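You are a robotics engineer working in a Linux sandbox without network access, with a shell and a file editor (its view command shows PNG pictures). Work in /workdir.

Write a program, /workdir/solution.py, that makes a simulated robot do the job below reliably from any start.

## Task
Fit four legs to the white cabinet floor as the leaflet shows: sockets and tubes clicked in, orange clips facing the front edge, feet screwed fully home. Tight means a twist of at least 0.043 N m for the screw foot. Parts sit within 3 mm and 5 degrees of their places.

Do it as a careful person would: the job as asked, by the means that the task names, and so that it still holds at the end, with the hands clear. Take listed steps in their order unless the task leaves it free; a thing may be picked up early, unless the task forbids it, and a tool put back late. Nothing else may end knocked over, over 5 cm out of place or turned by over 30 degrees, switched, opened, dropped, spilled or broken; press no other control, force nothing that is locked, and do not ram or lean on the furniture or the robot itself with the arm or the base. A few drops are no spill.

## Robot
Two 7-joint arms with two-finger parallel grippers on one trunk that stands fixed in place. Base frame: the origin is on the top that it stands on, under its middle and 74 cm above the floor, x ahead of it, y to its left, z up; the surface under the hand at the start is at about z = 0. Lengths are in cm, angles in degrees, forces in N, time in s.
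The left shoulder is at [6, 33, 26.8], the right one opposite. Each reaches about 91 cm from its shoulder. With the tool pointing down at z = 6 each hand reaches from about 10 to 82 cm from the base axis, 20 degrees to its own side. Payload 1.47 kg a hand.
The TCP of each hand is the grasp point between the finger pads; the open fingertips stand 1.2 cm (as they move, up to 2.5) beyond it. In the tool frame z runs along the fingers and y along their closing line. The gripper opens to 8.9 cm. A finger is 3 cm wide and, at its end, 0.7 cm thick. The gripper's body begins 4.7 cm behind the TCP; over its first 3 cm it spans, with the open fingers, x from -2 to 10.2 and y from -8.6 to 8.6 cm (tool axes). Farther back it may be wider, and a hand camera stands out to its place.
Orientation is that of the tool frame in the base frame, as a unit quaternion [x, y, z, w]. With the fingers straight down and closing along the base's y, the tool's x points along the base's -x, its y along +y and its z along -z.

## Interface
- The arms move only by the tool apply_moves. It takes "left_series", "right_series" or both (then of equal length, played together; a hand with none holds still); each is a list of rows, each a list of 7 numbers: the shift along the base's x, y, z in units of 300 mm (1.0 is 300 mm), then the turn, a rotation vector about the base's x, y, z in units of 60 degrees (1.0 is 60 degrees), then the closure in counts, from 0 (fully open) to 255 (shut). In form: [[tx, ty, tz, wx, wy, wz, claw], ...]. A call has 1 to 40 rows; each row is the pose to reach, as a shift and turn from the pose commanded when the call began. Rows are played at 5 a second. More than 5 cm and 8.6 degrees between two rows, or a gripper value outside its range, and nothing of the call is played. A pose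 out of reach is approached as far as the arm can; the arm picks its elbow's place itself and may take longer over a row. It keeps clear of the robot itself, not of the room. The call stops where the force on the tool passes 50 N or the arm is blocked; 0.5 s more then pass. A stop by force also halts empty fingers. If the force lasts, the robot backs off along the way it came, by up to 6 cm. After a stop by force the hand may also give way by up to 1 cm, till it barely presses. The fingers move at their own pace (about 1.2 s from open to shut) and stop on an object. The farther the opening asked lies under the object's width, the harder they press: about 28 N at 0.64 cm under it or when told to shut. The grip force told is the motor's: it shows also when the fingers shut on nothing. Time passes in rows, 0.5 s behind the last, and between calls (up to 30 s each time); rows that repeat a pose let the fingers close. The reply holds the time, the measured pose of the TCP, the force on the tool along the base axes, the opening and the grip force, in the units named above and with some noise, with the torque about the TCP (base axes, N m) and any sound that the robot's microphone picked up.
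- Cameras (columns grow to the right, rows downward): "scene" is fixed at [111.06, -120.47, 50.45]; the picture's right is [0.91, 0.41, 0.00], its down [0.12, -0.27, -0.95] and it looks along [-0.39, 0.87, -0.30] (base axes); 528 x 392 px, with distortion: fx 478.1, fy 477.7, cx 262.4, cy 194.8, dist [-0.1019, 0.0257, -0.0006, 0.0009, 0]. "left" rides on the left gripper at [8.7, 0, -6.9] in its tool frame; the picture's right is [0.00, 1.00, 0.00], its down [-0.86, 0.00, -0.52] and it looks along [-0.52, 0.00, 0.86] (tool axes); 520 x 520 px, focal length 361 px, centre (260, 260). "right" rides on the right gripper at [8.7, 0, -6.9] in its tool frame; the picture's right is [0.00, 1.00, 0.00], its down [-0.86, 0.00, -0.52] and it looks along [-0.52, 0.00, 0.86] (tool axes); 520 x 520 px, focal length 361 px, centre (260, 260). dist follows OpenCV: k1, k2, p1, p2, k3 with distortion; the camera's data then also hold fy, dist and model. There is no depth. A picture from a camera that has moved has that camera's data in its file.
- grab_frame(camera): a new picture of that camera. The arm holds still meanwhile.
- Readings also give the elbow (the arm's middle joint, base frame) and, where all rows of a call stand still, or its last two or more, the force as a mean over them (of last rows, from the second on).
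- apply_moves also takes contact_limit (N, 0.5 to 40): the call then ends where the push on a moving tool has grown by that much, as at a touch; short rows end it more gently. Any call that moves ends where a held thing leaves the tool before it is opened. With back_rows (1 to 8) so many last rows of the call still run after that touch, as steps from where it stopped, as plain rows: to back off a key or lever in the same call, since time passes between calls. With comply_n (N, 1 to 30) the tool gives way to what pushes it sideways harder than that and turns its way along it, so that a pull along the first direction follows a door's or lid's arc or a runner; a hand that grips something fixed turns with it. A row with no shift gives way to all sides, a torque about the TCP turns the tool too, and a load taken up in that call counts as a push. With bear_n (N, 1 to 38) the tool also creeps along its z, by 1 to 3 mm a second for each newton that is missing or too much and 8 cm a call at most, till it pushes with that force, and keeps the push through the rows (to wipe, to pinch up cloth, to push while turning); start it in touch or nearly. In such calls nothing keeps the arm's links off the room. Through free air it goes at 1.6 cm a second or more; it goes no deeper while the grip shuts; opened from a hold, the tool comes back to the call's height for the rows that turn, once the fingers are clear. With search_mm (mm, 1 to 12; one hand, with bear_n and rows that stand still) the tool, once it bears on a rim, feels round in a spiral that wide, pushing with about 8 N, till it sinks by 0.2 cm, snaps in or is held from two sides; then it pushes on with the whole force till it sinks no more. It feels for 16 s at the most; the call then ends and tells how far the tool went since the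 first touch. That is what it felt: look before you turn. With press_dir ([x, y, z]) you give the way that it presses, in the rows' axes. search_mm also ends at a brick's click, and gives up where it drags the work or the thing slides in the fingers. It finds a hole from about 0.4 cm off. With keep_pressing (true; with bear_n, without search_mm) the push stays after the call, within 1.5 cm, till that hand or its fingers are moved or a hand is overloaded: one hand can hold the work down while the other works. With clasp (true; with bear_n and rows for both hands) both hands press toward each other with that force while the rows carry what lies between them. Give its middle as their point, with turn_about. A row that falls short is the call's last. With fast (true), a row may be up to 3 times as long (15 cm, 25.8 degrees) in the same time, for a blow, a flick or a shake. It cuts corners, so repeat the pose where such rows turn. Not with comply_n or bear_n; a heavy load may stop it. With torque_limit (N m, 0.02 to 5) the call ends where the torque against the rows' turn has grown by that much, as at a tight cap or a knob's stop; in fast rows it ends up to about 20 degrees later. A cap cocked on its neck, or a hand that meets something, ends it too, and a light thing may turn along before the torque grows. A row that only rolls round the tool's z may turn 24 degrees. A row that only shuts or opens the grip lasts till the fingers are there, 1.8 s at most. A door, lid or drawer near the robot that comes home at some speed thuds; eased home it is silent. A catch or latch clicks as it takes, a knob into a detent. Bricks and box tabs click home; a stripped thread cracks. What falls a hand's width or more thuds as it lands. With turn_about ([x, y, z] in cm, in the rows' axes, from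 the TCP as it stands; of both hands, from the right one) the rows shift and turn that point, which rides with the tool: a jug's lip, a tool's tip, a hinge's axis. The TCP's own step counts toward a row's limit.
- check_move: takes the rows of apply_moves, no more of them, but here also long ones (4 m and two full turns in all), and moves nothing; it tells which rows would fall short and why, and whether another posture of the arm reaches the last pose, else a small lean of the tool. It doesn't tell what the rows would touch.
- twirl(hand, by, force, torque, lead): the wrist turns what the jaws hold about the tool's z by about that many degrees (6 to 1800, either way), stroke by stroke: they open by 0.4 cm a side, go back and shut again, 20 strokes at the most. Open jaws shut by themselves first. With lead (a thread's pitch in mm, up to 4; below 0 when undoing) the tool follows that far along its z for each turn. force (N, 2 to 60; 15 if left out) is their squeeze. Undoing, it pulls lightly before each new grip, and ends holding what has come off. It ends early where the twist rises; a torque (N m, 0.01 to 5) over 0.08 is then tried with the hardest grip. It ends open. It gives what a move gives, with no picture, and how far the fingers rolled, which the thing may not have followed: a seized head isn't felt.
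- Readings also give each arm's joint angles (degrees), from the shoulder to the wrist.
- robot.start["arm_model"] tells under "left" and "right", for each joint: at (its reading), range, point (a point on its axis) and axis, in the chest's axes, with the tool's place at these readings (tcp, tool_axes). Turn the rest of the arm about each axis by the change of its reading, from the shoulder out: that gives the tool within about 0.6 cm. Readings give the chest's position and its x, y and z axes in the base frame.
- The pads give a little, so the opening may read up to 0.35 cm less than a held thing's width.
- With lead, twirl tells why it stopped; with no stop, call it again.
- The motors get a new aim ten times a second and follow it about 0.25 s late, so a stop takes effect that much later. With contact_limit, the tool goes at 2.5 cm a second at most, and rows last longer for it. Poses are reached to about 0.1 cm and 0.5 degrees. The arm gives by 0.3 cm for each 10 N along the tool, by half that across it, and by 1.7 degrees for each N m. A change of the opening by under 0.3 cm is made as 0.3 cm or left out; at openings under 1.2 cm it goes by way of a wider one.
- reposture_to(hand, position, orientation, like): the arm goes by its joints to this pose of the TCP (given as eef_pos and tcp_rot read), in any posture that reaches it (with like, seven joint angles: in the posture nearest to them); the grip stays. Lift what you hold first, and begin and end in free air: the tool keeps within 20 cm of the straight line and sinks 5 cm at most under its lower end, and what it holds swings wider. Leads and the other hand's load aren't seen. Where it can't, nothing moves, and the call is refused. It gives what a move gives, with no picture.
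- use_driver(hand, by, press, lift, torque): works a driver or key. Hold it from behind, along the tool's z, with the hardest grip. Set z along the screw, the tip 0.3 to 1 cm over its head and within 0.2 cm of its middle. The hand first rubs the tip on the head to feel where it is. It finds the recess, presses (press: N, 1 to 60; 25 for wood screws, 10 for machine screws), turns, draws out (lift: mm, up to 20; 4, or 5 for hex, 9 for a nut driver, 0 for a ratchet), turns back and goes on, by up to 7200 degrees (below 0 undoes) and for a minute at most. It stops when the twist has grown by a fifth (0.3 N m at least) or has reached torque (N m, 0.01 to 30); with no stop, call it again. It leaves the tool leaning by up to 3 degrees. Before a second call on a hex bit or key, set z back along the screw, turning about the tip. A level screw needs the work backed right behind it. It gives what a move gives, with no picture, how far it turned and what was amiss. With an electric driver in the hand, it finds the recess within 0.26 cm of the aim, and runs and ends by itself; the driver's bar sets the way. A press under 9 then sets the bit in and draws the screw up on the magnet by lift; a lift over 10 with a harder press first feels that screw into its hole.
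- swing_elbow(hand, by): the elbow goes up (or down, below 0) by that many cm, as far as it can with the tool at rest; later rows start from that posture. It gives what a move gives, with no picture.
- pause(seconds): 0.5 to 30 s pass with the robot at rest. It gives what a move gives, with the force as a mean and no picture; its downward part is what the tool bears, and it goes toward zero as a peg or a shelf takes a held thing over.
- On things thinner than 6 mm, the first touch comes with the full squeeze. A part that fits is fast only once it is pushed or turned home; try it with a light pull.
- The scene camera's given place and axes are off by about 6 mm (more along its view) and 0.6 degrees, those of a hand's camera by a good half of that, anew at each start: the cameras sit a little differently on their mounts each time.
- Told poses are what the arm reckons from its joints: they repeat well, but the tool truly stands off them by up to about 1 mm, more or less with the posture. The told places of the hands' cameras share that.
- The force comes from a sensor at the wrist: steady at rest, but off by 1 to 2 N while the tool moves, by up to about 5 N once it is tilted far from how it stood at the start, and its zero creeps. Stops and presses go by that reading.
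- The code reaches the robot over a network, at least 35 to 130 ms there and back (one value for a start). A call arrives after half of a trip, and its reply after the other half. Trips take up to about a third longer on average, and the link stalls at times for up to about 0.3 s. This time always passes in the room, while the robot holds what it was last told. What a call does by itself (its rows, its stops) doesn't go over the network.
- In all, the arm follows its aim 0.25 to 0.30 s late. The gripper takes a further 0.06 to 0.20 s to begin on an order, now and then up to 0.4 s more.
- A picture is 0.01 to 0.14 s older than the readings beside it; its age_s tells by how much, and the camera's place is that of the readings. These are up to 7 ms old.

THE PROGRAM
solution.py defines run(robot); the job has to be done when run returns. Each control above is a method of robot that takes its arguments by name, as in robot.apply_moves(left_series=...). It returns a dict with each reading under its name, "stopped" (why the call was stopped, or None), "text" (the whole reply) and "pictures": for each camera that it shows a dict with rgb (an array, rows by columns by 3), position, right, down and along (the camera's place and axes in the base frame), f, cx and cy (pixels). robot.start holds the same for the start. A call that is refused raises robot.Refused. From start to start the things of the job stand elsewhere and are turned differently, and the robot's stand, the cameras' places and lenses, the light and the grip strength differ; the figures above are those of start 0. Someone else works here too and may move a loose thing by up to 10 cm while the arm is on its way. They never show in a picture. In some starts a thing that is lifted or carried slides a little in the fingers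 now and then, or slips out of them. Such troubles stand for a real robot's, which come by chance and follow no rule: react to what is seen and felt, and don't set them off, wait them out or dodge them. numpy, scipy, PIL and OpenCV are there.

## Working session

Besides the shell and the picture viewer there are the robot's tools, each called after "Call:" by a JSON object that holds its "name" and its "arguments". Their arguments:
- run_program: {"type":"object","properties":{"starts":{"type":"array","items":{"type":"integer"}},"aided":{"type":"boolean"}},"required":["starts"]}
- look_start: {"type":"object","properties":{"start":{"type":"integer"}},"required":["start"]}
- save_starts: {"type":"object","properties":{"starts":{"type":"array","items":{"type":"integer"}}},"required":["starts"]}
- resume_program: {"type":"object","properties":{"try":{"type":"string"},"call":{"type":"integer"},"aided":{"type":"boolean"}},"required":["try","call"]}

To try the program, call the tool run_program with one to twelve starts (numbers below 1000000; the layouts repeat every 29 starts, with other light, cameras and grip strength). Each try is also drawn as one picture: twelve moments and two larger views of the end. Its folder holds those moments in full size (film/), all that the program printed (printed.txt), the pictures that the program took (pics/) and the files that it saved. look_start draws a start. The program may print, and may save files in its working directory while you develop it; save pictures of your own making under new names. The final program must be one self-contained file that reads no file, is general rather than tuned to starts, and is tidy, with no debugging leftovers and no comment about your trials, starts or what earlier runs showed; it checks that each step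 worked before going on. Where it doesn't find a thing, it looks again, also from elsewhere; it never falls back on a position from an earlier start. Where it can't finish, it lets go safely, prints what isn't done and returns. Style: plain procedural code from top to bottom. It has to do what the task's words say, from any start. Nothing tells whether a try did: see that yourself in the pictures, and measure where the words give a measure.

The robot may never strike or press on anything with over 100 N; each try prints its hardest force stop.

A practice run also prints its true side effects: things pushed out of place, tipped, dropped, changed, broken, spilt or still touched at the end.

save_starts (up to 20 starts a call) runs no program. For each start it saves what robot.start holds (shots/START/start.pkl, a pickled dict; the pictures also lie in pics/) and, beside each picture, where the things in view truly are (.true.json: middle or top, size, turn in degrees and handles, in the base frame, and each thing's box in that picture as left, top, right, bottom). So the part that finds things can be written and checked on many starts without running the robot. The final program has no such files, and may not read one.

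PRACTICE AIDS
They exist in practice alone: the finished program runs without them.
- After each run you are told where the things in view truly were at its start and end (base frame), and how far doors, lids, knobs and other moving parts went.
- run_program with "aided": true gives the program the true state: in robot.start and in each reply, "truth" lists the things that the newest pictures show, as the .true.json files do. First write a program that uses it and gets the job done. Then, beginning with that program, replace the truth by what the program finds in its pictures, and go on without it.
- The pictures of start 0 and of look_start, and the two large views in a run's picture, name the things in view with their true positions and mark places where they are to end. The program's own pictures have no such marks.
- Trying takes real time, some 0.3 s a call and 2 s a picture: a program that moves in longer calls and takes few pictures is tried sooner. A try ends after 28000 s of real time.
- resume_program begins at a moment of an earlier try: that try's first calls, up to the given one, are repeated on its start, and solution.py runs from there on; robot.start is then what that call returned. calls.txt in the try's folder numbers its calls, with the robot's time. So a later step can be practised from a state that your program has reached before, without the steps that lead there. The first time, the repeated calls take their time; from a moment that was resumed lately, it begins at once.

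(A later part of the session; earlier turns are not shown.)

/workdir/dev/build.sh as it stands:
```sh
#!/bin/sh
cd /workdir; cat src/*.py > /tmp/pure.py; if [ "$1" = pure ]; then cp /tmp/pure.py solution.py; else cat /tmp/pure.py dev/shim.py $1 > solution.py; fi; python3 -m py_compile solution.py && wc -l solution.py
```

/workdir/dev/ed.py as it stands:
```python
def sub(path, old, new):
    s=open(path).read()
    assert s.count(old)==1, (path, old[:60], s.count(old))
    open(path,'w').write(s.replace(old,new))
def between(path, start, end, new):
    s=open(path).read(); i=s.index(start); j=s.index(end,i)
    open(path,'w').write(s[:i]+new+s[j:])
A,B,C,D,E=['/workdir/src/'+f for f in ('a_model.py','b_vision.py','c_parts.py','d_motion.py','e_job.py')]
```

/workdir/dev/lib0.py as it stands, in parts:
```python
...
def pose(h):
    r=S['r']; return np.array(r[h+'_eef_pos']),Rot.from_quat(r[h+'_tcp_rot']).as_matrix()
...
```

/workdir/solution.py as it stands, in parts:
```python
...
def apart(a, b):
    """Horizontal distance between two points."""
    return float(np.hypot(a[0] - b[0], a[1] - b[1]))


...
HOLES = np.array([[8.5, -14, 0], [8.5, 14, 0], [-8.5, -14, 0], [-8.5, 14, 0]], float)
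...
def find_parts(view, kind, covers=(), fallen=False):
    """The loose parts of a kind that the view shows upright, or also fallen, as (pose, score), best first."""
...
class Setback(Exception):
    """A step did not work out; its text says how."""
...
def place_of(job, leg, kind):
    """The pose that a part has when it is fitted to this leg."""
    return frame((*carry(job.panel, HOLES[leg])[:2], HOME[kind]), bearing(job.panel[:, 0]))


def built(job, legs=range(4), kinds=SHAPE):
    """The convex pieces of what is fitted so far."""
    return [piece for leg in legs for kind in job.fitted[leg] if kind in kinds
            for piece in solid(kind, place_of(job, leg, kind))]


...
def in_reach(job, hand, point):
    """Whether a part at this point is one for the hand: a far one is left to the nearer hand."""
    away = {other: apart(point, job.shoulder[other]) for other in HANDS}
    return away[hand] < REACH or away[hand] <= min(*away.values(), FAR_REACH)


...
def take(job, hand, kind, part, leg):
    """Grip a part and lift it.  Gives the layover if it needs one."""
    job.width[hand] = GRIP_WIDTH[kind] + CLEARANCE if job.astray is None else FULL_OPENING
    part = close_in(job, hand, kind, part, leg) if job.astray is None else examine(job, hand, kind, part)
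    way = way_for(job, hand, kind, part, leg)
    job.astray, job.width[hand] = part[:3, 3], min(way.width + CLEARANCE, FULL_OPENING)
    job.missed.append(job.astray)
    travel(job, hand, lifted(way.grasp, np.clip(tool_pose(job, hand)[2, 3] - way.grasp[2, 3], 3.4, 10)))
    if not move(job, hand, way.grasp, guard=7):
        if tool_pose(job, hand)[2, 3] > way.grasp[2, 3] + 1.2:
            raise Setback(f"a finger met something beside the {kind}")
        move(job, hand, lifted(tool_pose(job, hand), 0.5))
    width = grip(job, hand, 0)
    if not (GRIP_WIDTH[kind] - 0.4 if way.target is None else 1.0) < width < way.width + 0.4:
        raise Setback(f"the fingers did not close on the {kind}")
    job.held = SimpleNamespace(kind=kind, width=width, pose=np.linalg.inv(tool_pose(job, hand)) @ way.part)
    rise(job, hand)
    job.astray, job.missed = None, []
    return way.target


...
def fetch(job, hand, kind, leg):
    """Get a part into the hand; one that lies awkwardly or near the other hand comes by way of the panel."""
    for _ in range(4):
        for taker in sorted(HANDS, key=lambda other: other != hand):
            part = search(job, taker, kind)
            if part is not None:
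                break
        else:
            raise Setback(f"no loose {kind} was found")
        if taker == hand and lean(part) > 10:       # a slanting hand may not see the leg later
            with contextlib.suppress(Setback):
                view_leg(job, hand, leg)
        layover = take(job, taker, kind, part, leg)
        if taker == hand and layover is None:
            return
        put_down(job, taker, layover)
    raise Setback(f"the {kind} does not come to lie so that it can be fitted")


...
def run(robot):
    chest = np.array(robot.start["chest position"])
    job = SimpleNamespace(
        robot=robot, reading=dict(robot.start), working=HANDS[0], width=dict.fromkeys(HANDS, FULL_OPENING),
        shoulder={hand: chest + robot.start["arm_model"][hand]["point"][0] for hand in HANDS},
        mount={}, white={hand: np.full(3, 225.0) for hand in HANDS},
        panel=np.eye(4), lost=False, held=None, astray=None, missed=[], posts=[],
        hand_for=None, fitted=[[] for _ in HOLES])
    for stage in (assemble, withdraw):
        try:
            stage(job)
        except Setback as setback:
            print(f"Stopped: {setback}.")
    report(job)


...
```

```bash
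cd /workdir && sed -n 268,372p src/e_job.py
```

```text
    return ways[misses % len(ways)]


def way_for(job, hand, kind, part, leg):
    """How to take a part: the tool's pose, the part's pose, its width there, and the layover if it needs one."""
    misses = sum(apart(spot, part[:, 3]) < 1.5 for spot in job.missed)
    way = None if misses else (way_for_fallen if lean(part) > 10 else way_for_upright)(job, hand, kind, part, leg)
    return way or way_out(job, hand, kind, part, max(0, misses - 1))


# ---------------------------------------------------------------- taking a part

def in_reach(job, hand, point):
    """Whether a part at this point is one for the hand: a far one is left to the nearer hand."""
    away = {other: apart(point, job.shoulder[other]) for other in HANDS}
    return away[hand] < REACH or away[hand] <= min(*away.values(), FAR_REACH)


def loose_parts(job, hand, view, kind, fallen=False):
    """The poses of the parts in view that are not fitted yet and are in the hand's reach, clearest first."""
    legs = [place_of(job, leg, kind) for leg in range(4) if job.fitted[leg]]
    return [pose for pose, _ in find_parts(view, kind, built(job), fallen)
            if in_reach(job, hand, pose[:, 3]) and all(apart(pose[:, 3], leg[:, 3]) > 3 for leg in legs)]


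def nearest(poses, point):
    return min(poses, key=lambda pose: apart(pose[:, 3], point))


def note_posts(job, view, part):
    """Note the tops of the legs and of the upright parts near a fallen one, for a slanting hand to keep off."""
    poses = [(kind, pose) for kind in SHAPE for pose, _ in find_parts(view, kind, built(job))
             if apart(pose[:, 3], part[:, 3]) > 3]
    poses += [(kind, place_of(job, leg, kind)) for leg in range(4) for kind in SHAPE if kind in job.fitted[leg]]
    job.posts = [(summit(kind, pose), GRIP_WIDTH[kind] / 2) for kind, pose in poses]


def search(job, hand, kind):
    """Look for a loose part, first where one has gone astray, then over the hand's side.  Gives its pose, or None."""
    beside = job.shoulder[hand][1] - 8
    spots = [(55, beside), (55, beside - 25 * SIDE[hand]), (45, beside), (64, beside)]
    if job.astray is not None and in_reach(job, hand, job.astray):
        spots.insert(0, job.astray[:2])
    for spot in spots:
        view = overview(job, hand, *spot)
        parts = loose_parts(job, hand, view, kind) if job.astray is None else []
        parts = parts or loose_parts(job, hand, view, kind, fallen=True)
        if parts:
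            part = parts[0] if job.astray is None else nearest(parts, job.astray)
            awkward = beyond_panel(job, part[:3, 3]).max() < 2 or apart(part[:, 3], job.shoulder[hand]) > REACH
            if awkward or lean(part) > 10 or job.astray is not None:
                job.astray = part[:3, 3]
                note_posts(job, view, part)
            return part
    return None


def close_in(job, hand, kind, part, leg):
    """Come down over an upright part in steps, looking again at each.  Gives its pose."""
    heights = [8.0, 3.4]
    for _ in range(8):
        travel(job, hand, lifted(way_for_upright(job, hand, kind, part, leg).grasp, heights[0]))
        seen = loose_parts(job, hand, look(job, hand), kind)
        if not seen:
            job.astray = part[:3, 3]
            raise Setback(f"the {kind} is no longer where it was")
        before, part = part, nearest(seen, part[:, 3])
        heights = [8.0, 3.4] if apart(before[:, 3], part[:, 3]) > 1.5 else heights[1:]
        if not heights:
            break
    return part


def examine(job, hand, kind, part):
    """Look at a stray part from two sides, and at both ends of a lying tube.  Gives its pose."""
    middle, views = carry(part, np.mean(ANCHORS[kind], axis=0)), []
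    for heading in outward(job, hand, middle) + np.array([75, -75]):
        place = carry(frame((*middle[:2], 22), heading), [6, 0, 0])     # the hand's shadow is to fall beside it
        travel(job, hand, drawn_in(job, hand, tool_frame(place, heading)))
        views.append(look(job, hand))
    part, score = max(fits_at(views, kind, project(views[0], middle), range(0, 181, 30), built(job)),
                      key=lambda result: result[1] - 0.05 * lying(result[0]))
    if score < 0.35:
        job.astray = None
        raise Setback(f"the {kind} is no longer where it was")
    if kind == "tube" and lean(part) > 10:
        return min((part, part @ np.diag([1.0, -1, -1, 1])), key=lambda tube: end_brightness(
            view_from(job, hand, carry(tube, [0, 0, 8]), heading_of(tube)), tube))
    return part


def take(job, hand, kind, part, leg):
    """Grip a part and lift it.  Gives the layover if it needs one."""
    job.width[hand] = GRIP_WIDTH[kind] + CLEARANCE if job.astray is None else FULL_OPENING
    part = close_in(job, hand, kind, part, leg) if job.astray is None else examine(job, hand, kind, part)
    way = way_for(job, hand, kind, part, leg)
    job.astray, job.width[hand] = part[:3, 3], min(way.width + CLEARANCE, FULL_OPENING)
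    job.missed.append(job.astray)
    travel(job, hand, lifted(way.grasp, np.clip(tool_pose(job, hand)[2, 3] - way.grasp[2, 3], 3.4, 10)))
    if not move(job, hand, way.grasp, guard=7):
        if tool_pose(job, hand)[2, 3] > way.grasp[2, 3] + 1.2:
            raise Setback(f"a finger met something beside the {kind}")
        move(job, hand, lifted(tool_pose(job, hand), 0.5))
    width = grip(job, hand, 0)
    if not (GRIP_WIDTH[kind] - 0.4 if way.target is None else 1.0) < width < way.width + 0.4:
```

```bash
cd /workdir && cat src/d_motion.py src/c_parts.py
```

```text
# ---------------------------------------------------------------- moving the hands

HANDS = ("left", "right")
SIDE = {"left": 1, "right": -1}
FULL_OPENING = 8.9
CLEARANCE = 2.1         # by how much the fingers are opened beyond a part's width
TRAVEL = 21.0           # TCP height at which a held part clears everything in the work area
TWIST = 122.0           # how far the wrist is rolled to either side of its middle for a stroke
REACH = 70.0            # farthest from the shoulder that a part is taken by the upright hand
FAR_REACH = 79.0        # the same for a slanting hand
EASY_REACH = 67.5       # beyond this the upper arm hangs as low as the leaflet's stand
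UPPER_ARM, FOREARM = 29.8, 35.1
STRETCH = 63.5          # farthest from the shoulder that the wrist is taken
ELBOW_OUT = [25, -30, -32, 128, -15, 78, 15]        # joint angles of a parked arm


class Setback(Exception):
    """A step did not work out; its text says how."""


def tool_frame(position, heading, tilt=0.0):
    """Tool pose with the camera towards heading and the fingers swung that way from straight down by tilt."""
    return frame(position, heading, -tilt) @ np.diag([1.0, -1, -1, 1])


def tool_pose(job, hand):
    pose = np.eye(4)
    pose[:3, :3] = Rotation.from_quat(job.reading[hand + "_tcp_rot"]).as_matrix()
    pose[:3, 3] = job.reading[hand + "_eef_pos"]
    return pose


def opening(job, hand):
    return job.reading[hand + "_opening"]


def outward(job, hand, point):
    """The heading at which the wrist is in the middle of its roll, with the TCP over this point."""
    return bearing(point[:2] - job.shoulder[hand][:2])


def tool_heading(pose):
    return bearing(pose[:, 1]) + 90


def twist(job, hand, pose):
    return wrap(tool_heading(pose) - outward(job, hand, pose[:, 3]))


def present_twist(job, hand):
    joint = SIDE[hand] * job.reading[hand + "_joint angles"][6]
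    return joint + wrap(twist(job, hand, tool_pose(job, hand)) - joint)


def wrist(job, hand, tools):
    """Where the wrist is from the shoulder, for a tool pose or an array of them."""
    arm, fingers = tools[..., :3, 3] - job.shoulder[hand], tools[..., :3, 2]
    return arm - 24.7 * fingers - 7.6 * unit(arm - fingers * np.sum(arm * fingers, axis=-1, keepdims=True))


def drawn_in(job, hand, pose):
    """A tool pose, shifted towards the shoulder till the arm reaches it."""
    while np.linalg.norm(wrist(job, hand, pose)) > STRETCH:
        pose = shifted(pose, 0.01 * (job.shoulder[hand] - pose[:3, 3]) * [1, 1, 0])
    return pose


def row(job, hand, shift=(0, 0, 0), turn=(0, 0, 0)):
    closure = float(np.clip(255 * (1 - job.width[hand] / FULL_OPENING), 0, 255))
    return [float(v) / 30 for v in shift] + [float(v) / 60 for v in turn] + [closure]


def play(job, hand, rows, **options):
    try:
        reply = job.robot.apply_moves(**{hand + "_series": rows}, **options)
    except job.robot.Refused as refusal:
        raise Setback(f"a move was refused: {refusal}") from refusal
    job.reading.update(reply)
    if "left the tool" in (reply["stopped"] or ""):
        lose_part(job, hand)
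    if "out of reach" in reply["text"]:     # later rows are to count from where the tool really is
        reposture(job, hand, tool_pose(job, hand), reply[hand + "_joint angles"])
    return reply


def reposture(job, hand, pose, like):
    """Let the arm go to a tool pose by its joints, in the posture nearest to these joint angles."""
    with contextlib.suppress(job.robot.Refused):
        job.reading.update(job.robot.reposture_to(hand=hand, position=pose[:3, 3].tolist(), like=like,
                                                  orientation=Rotation.from_matrix(pose[:3, :3]).as_quat().tolist()))


def lose_part(job, hand):
    job.held, job.astray = None, tool_pose(job, hand)[:3, 3]
    raise Setback("the part slipped out of the fingers")


def wait(job):
    job.reading.update(job.robot.pause(seconds=0.5))


def grip(job, hand, width):
    job.width[hand] = width
    play(job, hand, [row(job, hand)])
    return opening(job, hand)


def let_go(job, hand):
    """Open shut fingers just far enough to clear what they hold."""
    job.held = None
    if not job.width[hand]:
        grip(job, hand, min(opening(job, hand) + CLEARANCE, FULL_OPENING))


def path(job, hand, goal, step):
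    """Poses from the present one to the goal, on a straight line, with the wrist kept inside its roll."""
    start = tool_pose(job, hand)
    turn = (twist(job, hand, goal) + outward(job, hand, goal[:, 3])
            - present_twist(job, hand) - outward(job, hand, start[:, 3]))
    turned = nudge(start, np.array([0, 0, 0, 0, 0, turn]))
    swing = Rotation.from_matrix(turned[:3, :3].T @ goal[:3, :3]).as_rotvec(degrees=True)
    shift = goal[:3, 3] - start[:3, 3]
    count = int(max(np.linalg.norm(shift) / step, (abs(turn) + np.linalg.norm(swing)) / 8)) + 1
    return [nudge(start @ nudge(np.eye(4), share * np.r_[0, 0, 0, swing]), share * np.r_[shift, 0, 0, turn])
            for share in np.arange(1, count + 1) / count]


def rows_to(job, hand, poses):
    now = tool_pose(job, hand)
    return [row(job, hand, pose[:3, 3] - now[:3, 3],
                Rotation.from_matrix(pose[:3, :3] @ now[:3, :3].T).as_rotvec(degrees=True)) for pose in poses]


def reachable(job, hand, goal):
    """Whether the arm can follow the way to a pose, from above."""
    poses = path(job, hand, lifted(goal, max(0.0, TRAVEL - goal[2, 3])), 3.5)
    rows = rows_to(job, hand, [*poses[::-3][::-1], goal])
    return "fall short" not in job.robot.check_move(**{hand + "_series": rows})["text"]


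def move(job, hand, goal, guard=None):
    """Take the tool to a pose.  With a guard (N) it goes slowly, and gives False if it touches something."""
    poses = path(job, hand, goal, 1.0 if guard else 3.5)
    for first in range(0, len(poses), 20):
        options = {"contact_limit": guard} if guard else {}
        stopped = play(job, hand, rows_to(job, hand, poses[first:first + 20]), **options)["stopped"]
        if stopped and guard:
            return False
        if stopped:
            raise Setback(f"the {hand} arm was stopped: {stopped}")
    if 0.4 < np.linalg.norm(tool_pose(job, hand)[:3, 3] - goal[:3, 3]) < 3:
        wait(job)
        play(job, hand, rows_to(job, hand, path(job, hand, goal, 1.0)), contact_limit=guard or 10)
    if np.linalg.norm(tool_pose(job, hand)[:3, 3] - goal[:3, 3]) > 1.0:
        raise Setback(f"the {hand} arm fell short of its aim")
    return True


def settle(job, hand, goal):
    """Work off what the last move left of the way to the goal."""
    for _ in range(3):
        if apart(tool_pose(job, hand)[:, 3], goal[:, 3]) < 0.04:
            break
        move(job, hand, goal)


def rise(job, hand, height=TRAVEL):
    """Go straight up; near the end of its reach the arm draws in on the last part of the way."""
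    pose = tool_pose(job, hand)
    if pose[2, 3] > height - 0.5:
        return
    goal = drawn_in(job, hand, lifted(pose, height - pose[2, 3]))
    if apart(goal[:, 3], pose[:, 3]) > 0 and pose[2, 3] < 17:
        move(job, hand, drawn_in(job, hand, lifted(pose, 18 - pose[2, 3])))
    move(job, hand, goal)


def travel(job, hand, goal):
    """Go to a pose from above, after the other hand has made room."""
    if job.working != hand:
        park(job, job.working)
        job.working = hand
    start = tool_pose(job, hand)
    if apart(start[:, 3], goal[:, 3]) > 4 or turn_between(start, goal) > 20:
        height = TRAVEL + 8 * (1 + max(start[2, 2], goal[2, 2]))     # a slanting hand needs more
        rise(job, hand, height)
        move(job, hand, drawn_in(job, hand, lifted(goal, max(0.0, height - goal[2, 3]))))
    start = tool_pose(job, hand)
    if np.linalg.norm(start[:3, 3] - goal[:3, 3]) > 0.2 or turn_between(start, goal) > 1:
        move(job, hand, goal)


def park(job, hand):
    """Take a hand aside, with the elbow out: that turns the shoulder's housing away from the leaflet."""
    place = job.shoulder[hand] * [1, 1, 0] + [34, 10 * SIDE[hand], 30]
    goal = tool_frame(place, outward(job, hand, place))
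    rise(job, hand, 25)
    with contextlib.suppress(Setback):      # a wrist at the end of its travel comes free by way of the joints
        move(job, hand, goal)
    reposture(job, hand, goal, ELBOW_OUT)
    if np.linalg.norm(tool_pose(job, hand)[:3, 3] - place) > 2:
        raise Setback(f"the {hand} arm does not get clear")


def bear(job, hand, force, rows=8):
    """Push down with this force, giving way to the sides."""
    return play(job, hand, [row(job, hand)] * rows, bear_n=force, comply_n=1, press_dir=[0, 0, -1])


def roll(job, hand, angle, step, **options):
    """Roll the downward tool by an angle (anticlockwise from above), in rows of at most step."""
    count = int(abs(angle) / step) + 1
    return play(job, hand, [row(job, hand, turn=(0, 0, angle * k / count)) for k in range(1, count + 1)], **options)


def torque(job, hand):
    """The torque on the tool about the vertical, as the mean of several readings at rest."""
    readings = []
    for _ in range(6):
        wait(job)
        readings.append(job.reading[hand + "_moment"][2])
    return float(np.mean(readings))


def look(job, hand):
    picture = job.robot.grab_frame(camera=hand)["pictures"][hand]
    tool = tool_pose(job, hand)
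    if hand not in job.mount:
        told = np.eye(4)
        told[:3] = np.column_stack([picture[key] for key in ("right", "down", "along", "position")])
        job.mount[hand] = np.linalg.inv(tool) @ told
    return make_view(picture, tool, opening(job, hand), job.mount[hand], job.white[hand])


# ---------------------------------------------------------------- finding parts

# Points of each part on which the middle of its patch in a picture may fall.
ANCHORS = {"socket": [(0, 0, -0.6), (0, 0, 1.2)], "tube": [(0, 0, -1.2), (0, 0, 1.2), (0, 0, 3.4)],
           "clip": [(0, 0, 0), (2.4, 0, 0)], "foot": [(0, 0, 2.0)]}
SURE = {"socket": 0.6, "tube": 0.5, "clip": 0.4, "foot": 0.55}      # score from which a fit is believed


def pixels_per_cm(view, point):
    return view.focal / max((point[:3] - view.camera[:3, 3]) @ view.camera[:3, 2], 5.0)


def narrowing(reach):
    """Search widths in pixels for the rounds of a fit."""
    return [max(3, int(reach * share)) for share in (1, 1, 0.7, 0.45, 0.3, 0.15, 0, 0)]


def blobs(view, colour):
    """Pixels at which a patch of the colour, about as large as a part, has its middle."""
    scale = pixels_per_cm(view, cast(view, view.centre * [1, 0.7], BOARD_TOP))
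    paints, light = [view.colours[colour]], view.rgb.mean(axis=2)
    if colour == "orange":
        paints = [cv2.dilate(paints[0], np.ones((int(0.6 * scale),) * 2))]
    if colour == "grey":        # on the white panel it stands out only by being darker
        paints = [paints[0] * (1 - 0.5 * ramp(light, 0.8, 0.95)), paints[0] * ramp(light, 1.0, 0.6)]
    peak = 0.0
    for paint in paints:
        paint = paint.copy()
        for finger in view.fingers:
            cv2.fillConvexPoly(paint, hull(view, finger)[1].astype(np.int32), 0.0)
        paint = cv2.resize(paint, None, fx=0.25, fy=0.25, interpolation=cv2.INTER_AREA)
        near, wide = (cv2.GaussianBlur(paint, (0, 0), share * scale) for share in (0.35, 0.8))
        peak = np.maximum(peak, near - wide)
    rows, columns = np.nonzero((peak == cv2.dilate(peak, np.ones((5, 5)))) & (peak > 0.09))
    return [np.array([4 * columns[i] + 1.5, 4 * rows[i] + 1.5]) for i in np.argsort(-peak[rows, columns])]


def filled(view, kind, pose, floor):
    """How much of the part's body shows its colour."""
    points = np.vstack([0.85 * piece + 0.15 * piece.mean(axis=0) for piece in solid(kind, pose)])
    if kind == "clip":
        points = carry(pose, np.vstack([drum(1.85, 0.5, 0.5), box((2.4, 3.3), (-0.3, 0.3), (0.4,))]))
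    return coverage(view, COLOUR[kind], points[points[:, 2] > (floor or 0) - 0.3])


def fit_loose(views, kind, guess, covers=(), rough=False):
    """Fit a loose part that rests about as the guess does.  Gives its pose and a score from 0 to 1."""
    floor = BOARD_TOP if lean(guess) < 10 and kind != "clip" else None
    slack = [3, 3, 0.5, 0.3, 0.3, 40 * (kind == "clip")]
    if lying(guess):
        slack[3:] = 30 if kind == "clip" else 0.3, 5, 40
    reaches = narrowing(1.4 * pixels_per_cm(views[0], guess[:, 3]))
    pose, score = fit(together([part_edges(view, kind, floor, covers) for view in views]), guess, slack,
                      reaches[1:6:2] if rough else reaches, frame((0, 0, 0), heading_of(guess))[:3, :3])
    score *= max(filled(view, kind, pose, floor) for view in views)
    return pose, score * (-0.9 < underside(kind, pose) < BOARD_TOP + 3.8)


def guesses(view, kind, pixel, tilt):
    """Poses at this tilt in which a part on the table, the panel or a board would cover the pixel."""
    headings = range(0, 360, 45) if kind == "clip" or 0 < tilt < 180 else (0,)
    for heading, spin in itertools.product(headings, (0, 90, 180) if kind == "clip" and tilt else (0,)):
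        turned = frame((0, 0, 0), heading, tilt) @ frame((0, 0, 0), spin)
        rest = -underside(kind, turned)
        heights = (rest, rest + 2.0) if tilt or kind == "clip" else (STORED[kind], rest + PANEL_TOP)
        for anchor, height in itertools.product(ANCHORS[kind], heights):
            guess = lifted(turned, height)
            anchor = carry(guess, anchor)
            yield shifted(guess, cast(view, pixel, anchor[2]) - anchor)


def fits_at(views, kind, pixel, tilts, covers):
    """The best fits, as (pose, score), of a part at each of these tilts that covers a pixel of the first view."""
    for tilt in tilts:
        rough = [fit_loose(views, kind, guess, covers, rough=True) for guess in guesses(views[0], kind, pixel, tilt)]
        for pose, score in sorted(rough, key=by_score, reverse=True)[:3]:
            yield fit_loose(views, kind, pose, covers) if score > 0.15 else (pose, 0.0)


def find_parts(view, kind, covers=(), fallen=False):
    """The loose parts of a kind that the view shows upright, or also fallen, as (pose, score), best first."""
    found = []
    pixels = [pixel for pixel in blobs(view, COLOUR[kind])
              if 25 < cast(view, pixel, BOARD_TOP)[0] < 85 and in_sight(view, pixel[None], covers)[0]]
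    for pixel in pixels[:14]:
        found += fits_at([view], kind, pixel, (0, *FALLEN[kind]) if fallen else (0,), covers)
    distinct = []
    for pose, score in sorted(found, key=by_score, reverse=True):
        if score > SURE[kind] and all(apart(pose[:, 3], other[:, 3]) > 3.5 for other, _ in distinct):
            distinct.append((pose, score))
    return distinct


def end_brightness(view, tube):
    """How bright the upper end of a tube shows: its bore is darker than its closed foot."""
    tube = fit_loose([view], "tube", tube)[0]
    face = np.vstack([drum(radius, 4.25, 4.25) for radius in (0.3, 0.7, 1.1)])
    return np.percentile(sample(view.rgb.mean(axis=2), project(view, carry(tube, face))), 25)


def fit_held(view, kind, expected, covers):
    """Where a held part sits, as its pose in the tool's frame, and a score.  It may have slid or turned."""
    measure = part_edges(view, kind, None, covers)
    axes = view.tool[:3, :3]
    spin = 10 if kind == "clip" else 0
    best, best_score, best_tilt = view.tool @ expected, 0.0, 0
    for tilt, tilt_slack in ((0, 0), (0, 4), (15, 6), (-15, 6), (35, 6), (-35, 6)):
        for along, down in itertools.product((0, 1, -1), (0, 1)):
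            guess = nudge(view.tool @ expected, np.array([along, 0, down, 0, tilt, 0]), axes)
            pose, score = fit(measure, guess, [0.5, 0.1, 0.5, 0, tilt_slack, spin], narrowing(16), axes)
            if score > best_score + (0.12 if tilt and not best_tilt else 0.04):
                best, best_score, best_tilt = pose, score, tilt
        if tilt_slack and best_score > 0.75:
            break
    return np.linalg.inv(view.tool) @ best, best_score
```

```bash
cd /workdir && cat src/b_vision.py; cat dev/shim.py; cat dev/drop.py; cat dev/sum.sh
```

```text
# ---------------------------------------------------------------- pictures

GAMMA = 2.2


def make_view(picture, tool, opening, mount, white):
    """A picture with its corrected camera pose, colour maps and the fingers that hide a part of it."""
    linear = cv2.GaussianBlur((np.asarray(picture["rgb"], np.float32) / np.float32(white)) ** GAMMA, (0, 0), 0.7)
    rgb = linear ** (1 / GAMMA)
    red, green, blue = rgb.transpose(2, 0, 1)
    light = rgb.mean(axis=2)
    warmth, redness = (red - blue) / np.sqrt(red + 0.1), (red - green) / np.sqrt(red + 0.1)
    neutral = ramp(warmth, 0.28, 0.19) * ramp(warmth, -0.22, -0.12)
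    colours = {
        "black": ramp(red - blue, 0.18, 0.06) * ramp(blue - red, 0.16, 0.09) * ramp(light, 0.6, 0.42),
        "grey": neutral * ramp(light, 0.06, 0.13) * ramp((red - blue) / (red + 0.05), 0.39, 0.245),
        "white": neutral * ramp(light, 0.3, 0.45),
        "hole": ramp(light, 0.65, 0.4),
        "blue": ramp(warmth, -0.2, -0.4),
        "orange": np.maximum(ramp(redness, 0.22, 0.3), ramp((red - green) / (red + 0.02), 0.5, 0.6)),
    }
    tip = 1.3 + 1.3 * np.sqrt(max(0.0, 1 - (opening / 8.9) ** 2))
    finger = np.vstack([box((-1.6, 1.6), (opening / 2, opening / 2 + 1.0), (tip,)),
                        box((-1.6, 1.6), (opening / 2, 7.0), (-4.7,))])
    return SimpleNamespace(
        rgb=rgb, linear=linear, colours=colours, camera=tool @ mount, tool=tool, focal=picture["f"],
        centre=np.array([picture["cx"], picture["cy"]]),
        fingers=[carry(tool, finger * [1, side, 1]) for side in (1, -1)])


def project(view, points):
    local = (np.asarray(points, float) - view.camera[:3, 3]) @ view.camera[:3, :3]
    return view.centre + view.focal * local[..., :2] / np.maximum(local[..., 2:], 0.5)


def cast(view, pixel, height):
    """The point at this height that shows at this pixel."""
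    ray = view.camera[:3, :3] @ np.append((np.asarray(pixel) - view.centre) / view.focal, 1)
    return view.camera[:3, 3] + ray * (height - view.camera[2, 3]) / min(ray[2], -0.05)


def sample(image, pixels):
    pixels = np.atleast_2d(pixels).astype(np.float32)
    grid = pixels if pixels.ndim == 3 else pixels[None]
    values = cv2.remap(image, grid, None, cv2.INTER_LINEAR, borderMode=cv2.BORDER_REPLICATE)
    return values if pixels.ndim == 3 else values[0]


def hull(view, piece):
    """Corners of a convex piece's outline: in space, in the picture, and the sides' outward normals."""
    pixels = project(view, piece)
    order = cv2.convexHull(pixels.astype(np.float32), returnPoints=False)[:, 0]
    sides = pixels[np.roll(order, -1)] - pixels[order]
    normals = sides[:, ::-1] * [1, -1] / (np.linalg.norm(sides, axis=1, keepdims=True) + 1e-9)
    return piece[order], pixels[order], normals


def in_sight(view, pixels, covers=()):
    """Which pixels lie in the picture, clear of the fingers and of the covering pieces."""
    clear = np.all((pixels > 4) & (pixels < np.array(view.rgb.shape[1::-1]) - 5), axis=1)
    for piece in [*view.fingers, *covers]:
        clear &= outside(hull(view, piece), pixels) > 3
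    return clear


def outside(shape, pixels):
    _, corners, normals = shape
    return (pixels @ normals.T - np.sum(corners * normals, axis=1)).max(axis=1)


def outline(view, pieces):
    """Points along the joint outline of convex pieces, with their outward normals in the picture."""
    shapes = [hull(view, piece) for piece in pieces]
    points, normals = [], []
    for shape in shapes:
        corners, pixels, sides = shape
        lengths = np.linalg.norm(np.roll(pixels, -1, axis=0) - pixels, axis=1)
        ends = np.cumsum(lengths)
        along = np.linspace(0, ends[-1], int(np.clip(ends[-1] / 3, 16, 400)), endpoint=False)
        side = np.minimum(np.searchsorted(ends, along, "right"), len(ends) - 1)
        rest = ((ends[side] - along) / (lengths[side] + 1e-9))[:, None]
        spots = corners[side] * rest + np.roll(corners, -1, axis=0)[side] * (1 - rest)
        free = np.ones(len(spots), bool)
        for other in shapes:
            if other is not shape:
                free &= outside(other, project(view, spots)) > 0.5
        points.append(spots[free])
        normals.append(sides[side][free])
    return np.vstack(points), np.vstack(normals)


def edges(view, colour, points, normals, reach, covers=()):
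    """Look across an outline for the edge of a colour, up to reach pixels to either side.

    Gives for the points in sight: the point, the pixels it moves across the outline for each cm
    along the base axes, the pixels to the edge that was found, and how distinct that is (0 to 1).
    """
    seen = in_sight(view, project(view, points), covers)
    points, normals = points[seen], normals[seen]
    if not len(points):
        return points, points, np.zeros(0), np.zeros(0)
    pixels = project(view, points)
    steps = np.arange(-reach - 3, reach + 4)
    lines = pixels[:, None] + steps[None, :, None] * normals[:, None]
    rgb, linear, paint = (sample(image, lines) for image in (view.rgb, view.linear, view.colours[colour]))
    jump = np.linalg.norm(linear[:, 2:] - linear[:, :-2], axis=2)
    ridge = jump[:, 2:-2] >= np.maximum(jump[:, 1:-3], jump[:, 3:-1])
    contrast = np.linalg.norm(rgb[:, 4:-2] - rgb[:, 2:-4], axis=2)
    inner, outer = np.maximum(paint[:, :-6], paint[:, 1:-5]), paint[:, 6:]
    if colour == "grey":        # what is light beyond the edge, and lighter than within, is the white panel
        light = rgb.mean(axis=2)
        outer = outer * (1 - ramp(light[:, 6:], 0.55, 0.7) * ramp(light[:, 6:] - light[:, :-6], 0.03, 0.1))
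    proof = ridge * np.sqrt(contrast) * inner * (1 - 0.6 * outer)
    best = np.argmax(proof * np.exp(-0.7 * (steps[3:-3] / reach) ** 2), axis=1)
    rows = np.arange(len(best))
    before, peak, after = (jump[rows, best + k] for k in (1, 2, 3))
    offset = steps[3:-3][best] + np.clip(0.5 * (after - before) / (2 * peak - before - after + 1e-6), -0.5, 0.5)
    slope = np.column_stack([np.sum((project(view, points + 0.01 * axis) - pixels) * normals, axis=1) / 0.01
                             for axis in np.eye(3)])
    return points, slope, offset, ramp(proof[rows, best], 0.08, 0.3)


def leverage(points, slope, origin, axes):
    """Pixels that outline points move for a shift along, and a turn about, the axes through origin."""
    return np.hstack([slope @ axes, np.radians(np.cross(points - origin, slope) @ axes)])


def trust(offset, distinct, reach):
    return distinct / (1 + (offset / max(0.6, reach / 4)) ** 2)


def fit(measure, guess, slack, reaches, axes=np.eye(3)):
    """Move a pose till its outline lies on the edges that measure(pose, reach) finds.

    slack tells how far the guess may be off along and about the axes.  Gives the pose and the
    share of its outline in sight that lies on an edge.
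    """
    stiffness = np.diag(1 / np.maximum(slack, 1e-4) ** 2)
    change = np.zeros(6)
    pose = guess
    for reach in reaches:
        points, slope, offset, distinct = measure(pose, reach)
        if len(points) < 12:
            return guess, 0.0
        gain = leverage(points, slope, pose[:3, 3], axes)
        weighted = gain.T * trust(offset, distinct, reach) / max(1.0, reach / 3) ** 2
        change += np.linalg.solve(weighted @ gain + stiffness, weighted @ offset - stiffness @ change)
        pose = nudge(guess, change, axes)
    _, _, offset, distinct = measure(pose, 3)
    return pose, float(np.sum(distinct * ramp(np.abs(offset), 2.0, 1.0)) / max(len(offset), 30))


def by_score(result):
    return result[1]


def together(measures):
    """A measure for fit() that is made of several."""
    return lambda pose, reach: tuple(map(np.concatenate, zip(*(measure(pose, reach) for measure in measures))))


def part_edges(view, kind, floor=None, covers=()):
    """A measure for fit(): the outline of a part, as far as it stands above the floor."""
    def measure(pose, reach):
        pieces = solid(kind, pose)
        if floor is not None:
            pieces = [np.maximum(piece, [-np.inf, -np.inf, floor]) for piece in pieces]
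        return edges(view, COLOUR[kind], *outline(view, pieces), reach, covers)
    return measure


def panel_edges(view, covers=(), holes=range(4)):
    """A measure for fit(): the panel's open holes and those top edges that show no side face."""
    def measure(panel, reach):
        points, normals = [], []
        camera = carry(np.linalg.inv(panel), view.camera[:3, 3])
        for axis, sign in itertools.product((0, 1), (1, -1)):
            if sign * camera[axis] < PANEL_HALF[axis] - 0.5:
                line = np.zeros((60, 3))
                line[:, axis] = sign * PANEL_HALF[axis]
                line[:, 1 - axis] = np.linspace(-0.97, 0.97, 60) * PANEL_HALF[1 - axis]
                line = carry(panel, line)
                way = project(view, line + 0.01 * panel[:3, 1 - axis]) - project(view, line)
                normal = way[:, ::-1] * [1, -1] / (np.linalg.norm(way, axis=1, keepdims=True) + 1e-9)
                outward = project(view, line + 0.01 * sign * panel[:3, axis]) - project(view, line)
                points.append(line)
                normals.append(normal * np.sign(np.sum(normal * outward, axis=1, keepdims=True)))
        found = [edges(view, "white", np.vstack(points), np.vstack(normals), reach, covers)]
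        for leg in holes:
            rim = carry(panel, drum(HOLE_RADIUS, 0, 0)[:40] + HOLES[leg])
            found.append(edges(view, "hole", *outline(view, [rim]), reach, covers))
        return tuple(map(np.concatenate, zip(*found)))
    return measure


# ---------------------------------------------------------------- finding the panel

def find_panel(view, covers=(), legs=(), holes=range(4)):
    """The pose of the panel's top face, from its blue label and its edges, or None.

    legs are the convex pieces that stand on it, in its own frame; holes are those still open.
    """
    blue = cv2.morphologyEx((view.colours["blue"] > 0.5).astype(np.uint8), cv2.MORPH_CLOSE, np.ones((7, 7)))
    face = box(np.linspace(-12, 9, 8), np.linspace(-17.5, 17.5, 12), (0,))
    best, best_score = None, 0.65
    for border in cv2.findContours(blue, cv2.RETR_EXTERNAL, cv2.CHAIN_APPROX_SIMPLE)[0]:
        corners = np.float32([cast(view, pixel, PANEL_TOP)[:2] for pixel in border[:, 0]])
        middle, size, angle = cv2.minAreaRect(corners)
        if not (6 < max(size) < 13 and 1.5 < min(size) < 4.5):
            continue
        for turn, side in itertools.product((0, 180), (0, 1, -1)):
            guess = frame((*middle, PANEL_TOP), angle + turn + 90 * (size[0] > size[1]))
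            guess[:3, 3] = carry(guess, [0, side * (LABEL_LENGTH - max(size)) / 2, 0] - LABEL)
            hiding = [*covers, *(carry(guess, piece) for piece in legs)]
            if coverage(view, "white", carry(guess, face), hiding) > 0.8:
                panel, score = fit(panel_edges(view, hiding, holes), guess, [2, 2, 1, 1, 1, 5], (16, 12, 8, 5, 3, 3))
                if score > best_score:
                    best, best_score = frame((*panel[:2, 3], PANEL_TOP), bearing(panel[:, 0])), score
    return best


def coverage(view, colour, points, covers=()):
    """How much of these points has the colour, if half of them are in sight."""
    pixels = project(view, points)
    seen = in_sight(view, pixels, covers)
    return float(sample(view.colours[colour], pixels[seen]).mean()) if 2 * seen.sum() > len(seen) else 0.0


def solve_mount(views, mount, panel):
    """Correct a camera's mount and the panel's pose till all views of the panel agree."""
    free = np.array([0.6] * 3 + [0.7] * 3 + [3, 3, 1e-4, 1e-4, 1e-4, 3])
    change = np.zeros(12)
    for reach in (24, 16, 10, 6, 4, 3, 3):
        normal, pull, scores = np.diag(free ** -2), -change / free ** 2, []
        for view in views:
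            view.camera = view.tool @ nudge(mount, change[:6], mount[:3, :3])
            pose = nudge(panel, change[6:])
            points, slope, offset, distinct = panel_edges(view)(pose, reach)
            gain = np.hstack([-leverage(points, slope, view.camera[:3, 3], view.camera[:3, :3]),
                              leverage(points, slope, pose[:3, 3], np.eye(3))])
            weighted = gain.T * trust(offset, distinct, reach)
            normal += weighted @ gain
            pull += weighted @ offset
            scores.extend(distinct * ramp(np.abs(offset), 2.5, 1.5))
        change += np.linalg.solve(normal, pull)
    return nudge(mount, change[:6], mount[:3, :3]), nudge(panel, change[6:]), float(np.mean(scores))


# ======== practice layer ========
import pickle as _pk, time as _time, traceback as _tb
VERBOSE=False; _LOG=[]; _F=open('dbg.txt','w'); _ST={'truth':[],'job':None,'n':0}
np.set_printoptions(precision=2,suppress=True,linewidth=200)
def _say(*a):
    j=_ST['job']; print('%4d %6.1f'%(_ST['n'],j.reading['clock'] if j else 0),*a,file=_F,flush=True)
class _Proxy:
    def __init__(s,r): s._r=r; s.start=r.start; s.Refused=r.Refused
    def __getattr__(s,name):
        def call(**kw):
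            out=getattr(s._r,name)(**kw); _ST['n']+=1
            if out.get('truth') is not None and name=='grab_frame':
                T=out['truth']; _ST['truth']=T['things'] if isinstance(T,dict) else T
            if name=='grab_frame':
                j=_ST['job']; h=kw['camera']
                _LOG.append(dict(tag=' '.join(f.name for f in _tb.extract_stack()[-5:-2]),n=_ST['n'],h=h,pic=dict(out['pictures'][h]),truth=_ST['truth'],
                    r={k:v for k,v in j.reading.items() if k.startswith(h)},mount=j.mount.get(h),white=j.white[h],panel=j.panel,fitted=[list(f) for f in j.fitted]))
            elif name=='apply_moves':
                h='left' if 'left_series' in kw else 'right'; o={k:v for k,v in kw.items() if 'series' not in k}
                ex=[l for l in out['text'].split('\n') if not l.startswith(('left_','right_','chest','clock')) and 'joints allow' not in l and 'hardest press' not in l and 'stops so far' not in l and l]
                if VERBOSE or 'bear_n' in o or 'torque_limit' in o or out['stopped'] or ex:
                    _say('     .',h[0],len(kw[h+'_series']),o,out[h+'_eef_pos'],'F',out[h+'_wrist_force'],'M',out[h+'_moment'],'o',out[h+'_opening'],'q7',out[h+'_joint angles'][6],out['stopped'] or '',ex if not out['stopped'] else '')
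            return out
        return call
_KN={'socket':'leg socket','tube':'leg tube','clip':'toe kick clip','foot':'screw foot'}
def _true(kind,p):
    c=[]
    for t in _ST['truth']:
        if t['name']==_KN[kind]:
            q=np.array(t['centre'])-(0.75*frame((0,0,0),t['yaw']-90)[:3,0]*(1 if t.get('tilt',0)<90 else 1) if kind=='clip' else 0)
            c.append((np.linalg.norm(q[:len(p)]-p),q,t))
    return min(c,key=lambda x:x[0])[1:] if c else (np.full(3,np.nan),{})
def _tpanel():
    return next((t for t in _ST['truth'] if 'panel' in t['name']),None)
def _wrap(name,after):
    if name not in globals(): return
    f=globals()[name]
    def g(*a,**k):
        try: out=f(*a,**k)
        except Setback as e:
            _say('!!',name,e); raise
        after(out,*a,**k); return out
    globals()[name]=g
def _a_held(out,view,kind,*a):
    out,sc=out
    P=view.tool@out; q,t=_true(kind,P[:3,3])
    _say('  held',kind,out[:3,3],'score %.2f'%sc,'lean %.1f'%lean(P),'err',view.tool[:3,:3].T@(P[:3,3]-q),'true tilt',t.get('tilt'),'dyaw %.1f'%wrap(bearing(P[:,0])-t.get('yaw',0)+90) if kind=='clip' else '')
def _a_leg(out,job,view,leg,*a):
    t=_tpanel(); e=''
    if t: e=('panel err',job.panel[:2,3]-t['centre'][:2],'%.1f'%wrap(bearing(job.panel[:,0])-t['yaw']+90),t['centre'],t['yaw'])
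    _say('  leg',leg,out,'local',out-carry(job.panel,HOLES[leg])[:2],'err',(out-_true('socket',out)[0][:2]) if job.fitted[leg] else '',*e)
def _a_parts(out,view,kind,*a):
    _say('  found',kind,'z%.0f'%view.tool[2,3],[(str(p[:3,3]),round(lean(p)),round(bearing(p[:,0])),round(float(s),2),str(p[:3,3]-_true(kind,p[:3,3])[0]),_true(kind,p[:3,3])[1].get('tilt')) for p,s in out])
def _a_clip(out,job,view,leg,axis):
    q,t=_true('clip',axis); p=_tpanel()
    _say('  clip turn %.1f'%out,'true',wrap(t['yaw']-p['yaw']) if t and p else None,q)
_wrap('fit_held',_a_held); _wrap('see_leg',_a_leg); _wrap('find_parts',_a_parts); _wrap('clip_turn',_a_clip)
_wrap('see_foot',lambda out,*a:_say('  foot height %.2f'%out[2,3],'true',_true('foot',out[:2,3])[0]))
_wrap('fit_seated',lambda out,job,view,kind,*a:_say('  seated',kind,out[0][:3,3],'score %.2f'%out[1],'filled %.2f'%filled(view,kind,out[0],out[0][2,3]),'true',_true(kind,out[0][:3,3])[0]))
_wrap('solve_mount',lambda out,*a:_say('mount',out[0][:3,3],'score %.2f'%out[2]))
_wrap('draw_panel_near',lambda out,job:_say('share',job.hand_for,[round(apart(place_of(job,l,'tube')[:,3],job.shoulder[job.hand_for[l]]),1) for l in range(4)]))
_wrap('end_brightness',lambda b,view,t:_say('  end %.3f'%b,round(heading_of(t)),round(lean(t))))
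_wrap('examine',lambda p,job,hand,kind,*a:_say('  examined',p[:3,3],round(heading_of(p)),round(lean(p)),'err',p[:3,3]-_true(kind,p[:3,3])[0],_true(kind,p[:3,3])[1].get('tilt')))
for _n in ('take','insert','fit_part','face_clip','screw_home','put_down','straddle','search','retake'):
    _wrap(_n,(lambda n:lambda out,job,*a,**k:_say('ok',n,[x for x in a if isinstance(x,(str,int))]))(_n))
_assemble=assemble
def assemble(job):
    _ST['job']=job; _assemble(job)
_run=run
def run(robot):
    try: _run(_Proxy(robot))
    finally: _pk.dump(_LOG,open('log.pkl','wb'))

_tighten=tighten
def tighten(job,hand,idle):
    global roll
    r0=roll; L=[]
    def r(*a,**k):
        o=r0(*a,**k); L.append(o[hand+'_moment'][2]-idle); return o
    roll=r
    try: return _tighten(job,hand,idle)
    finally: roll=r0; _say('load',np.round(L,2),'idle %.3f'%idle)

def _tl(T): return 'H%.0f t%.0f'%(wrap(tool_heading(T)),np.degrees(np.arcsin(T[2,0])))
_wrap('way_for_fallen',lambda w,job,hand,kind,part,leg:_say('  way',w) if w is None else _say('  way',hand,_tl(w.grasp),w.grasp[:3,3],'room %.1f'%w.room,'direct' if w.target is None else ('layover',w.target[:3,3],round(lean(w.target)),round(bearing(w.target[:,2])),_tl(w.target@np.linalg.inv(w.part)@w.grasp))))
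_wrap('rolls_for',lambda r,job,*a:slant(job)>15 and _say('  rolls',[int(x) for x in r],'slant %.0f'%slant(job)))
_wrap('reachable',lambda r,job,hand,goal:r or _say('  unreachable',_tl(goal),goal[:3,3]))
_wrap('way_out',lambda w,job,hand,kind,part,m:_say('  way_out',hand,m,_tl(w.grasp),w.grasp[:3,3],'width %.1f'%w.width))

_fits_at=fits_at
def fits_at(views,kind,*a):
    R=list(_fits_at(views,kind,*a))
    if len(views)>1: _say('  stereo',[(round(lean(p)),round(heading_of(p)),round(float(p[2,3]),1),round(float(s),2)) for p,s in sorted(R,key=lambda r:-r[1])[:7]])
    return R
# deliberate drops: open the fingers in mid-air once for the listed (kind, nth take)
import os as _os,re as _re
_START=int(_re.search(r'start(\d+)',_os.getcwd()).group(1)); _RNG=np.random.default_rng(_START+SEED); _CNT={}
_insert0=insert
def insert(job,hand,leg):
    k=job.held.kind; _CNT[k]=_CNT.get(k,0)+1
    if _CNT[k] in DROPS.get(k,()):
        T=tool_pose(job,hand); P=place_of(job,leg,k)[:3,3]; u=min(1.0,max(0.0,_RNG.uniform(-0.1,1.15)))
        q=T[:3,3]*(1-u)+P*u; q[2]=TRAVEL
        move(job,hand,tool_frame(q,outward(job,hand,q),_RNG.uniform(-6,6)))
        _say('DROP',k,q); job.width[hand]=FULL_OPENING
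        job.reading.update(job.robot.apply_moves(**{hand+'_series':[row(job,hand)]}))
        lose_part(job,hand)
    return _insert0(job,hand,leg)
#!/bin/sh
# summary of a batch
cd /workdir
for d in runs/$1_start*; do echo "== $d leant:$(grep -c leant $d/dbg.txt) setbacks:$(grep -c Setback $d/printed.txt) foot:$(grep 'foot height' $d/dbg.txt | awk '{printf "%s ",$5}') clip:$(grep 'clip turn' $d/dbg.txt | awk '{printf "%s/%s ",$5,$7}')"; done
```

```bash
cd /workdir && cp -r src /tmp/src_v5 && cat > /tmp/e1.py <<'EOF'
exec(open('/workdir/dev/ed.py').read())
sub(E,'''    legs = [place_of(job, leg, kind) for leg in range(4) if job.fitted[leg]]
    return [pose for pose, _ in find_parts(view, kind, built(job), fallen)
            if in_reach(job, hand, pose[:, 3]) and all(apart(pose[:, 3], leg[:, 3]) > 3 for leg in legs)]
''','''    ruled_out = job.doubted + [place_of(job, leg, kind)[:3, 3] for leg in range(4) if job.fitted[leg]]
    return [pose for pose, _ in find_parts(view, kind, built(job), fallen)
            if in_reach(job, hand, pose[:, 3]) and all(apart(pose[:, 3], spot) > 3 for spot in ruled_out)]
''')
sub(E,'''    if score < 0.35:
        job.astray = None
''','''    if score < 0.35:
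        job.doubted.append(job.astray)
        job.astray = None
''')
sub(E,'''    job.astray, job.missed = None, []
''','''    job.astray, job.missed, job.doubted = None, [], []
''')
sub(E,'''        else:
            raise Setback(f"no loose {kind} was found")
''','''        else:
            job.doubted = []
            raise Setback(f"no loose {kind} was found")
''')
sub(E,'''        panel=np.eye(4), lost=False, held=None, astray=None, missed=[], posts=[],
        hand_for=None, fitted=[[] for _ in HOLES])
''','''        panel=np.eye(4), lost=False,        # the panel's pose, and whether it has to be found anew
        held=None,                          # the part in the working hand: its kind, width and pose in the tool
        astray=None,                        # where a part was last seen that has fallen or been moved
        missed=[], doubted=[],              # spots where a grasp failed, and where a closer look showed no part
        posts=[],                           # tops and radii of what stands near a stray part
        hand_for=None, fitted=[[] for _ in HOLES])      # for each leg, its hand and the steps done
''')
EOF
python3 /tmp/e1.py; dev/build.sh pure; awk 'length>120 {print FILENAME": "FNR": "length}' src/*.py; python3 - <<'EOF'
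import ast,re
src=open('/workdir/solution.py').read()
t=ast.parse(src)
names=[]
for n in t.body:
    if isinstance(n,(ast.FunctionDef,ast.ClassDef)): names.append(n.name)
    elif isinstance(n,ast.Assign):
        for x in n.targets:
            for y in ast.walk(x):
                if isinstance(y,ast.Name): names.append(y.id)
used={}
for n in ast.walk(t):
    if isinstance(n,ast.Name) and isinstance(n.ctx,ast.Load): used[n.id]=used.get(n.id,0)+1
print('unused',[n for n in names if n not in used])
# shadowing of module-level names
for f in t.body:
    if isinstance(f,ast.FunctionDef):
        loc={a.arg for a in f.args.args}|{n.id for n in ast.walk(f) if isinstance(n,ast.Name) and isinstance(n.ctx,ast.Store)}
        s=loc&set(names)
        if s: print(f.name,s)
        un=[a for a in loc if not any(isinstance(n,ast.Name) and n.id==a and isinstance(n.ctx,ast.Load) for n in ast.walk(f)) and a!='_']
        if un: print('  unused local',f.name,un)
EOF
python3 -m pyflakes solution.py 2>&1 | head
```

```text
1456 solution.py
src/e_job.py: 114: 123
src/e_job.py: 210: 121
unused ['run']
make_view {'opening'}
panel_edges {'outward'}
calibrate {'roll'}
room {'roll'}
aim {'roll'}
rolls_for {'roll'}
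insert {'roll'}
python3.13: No module named pyflakes
```

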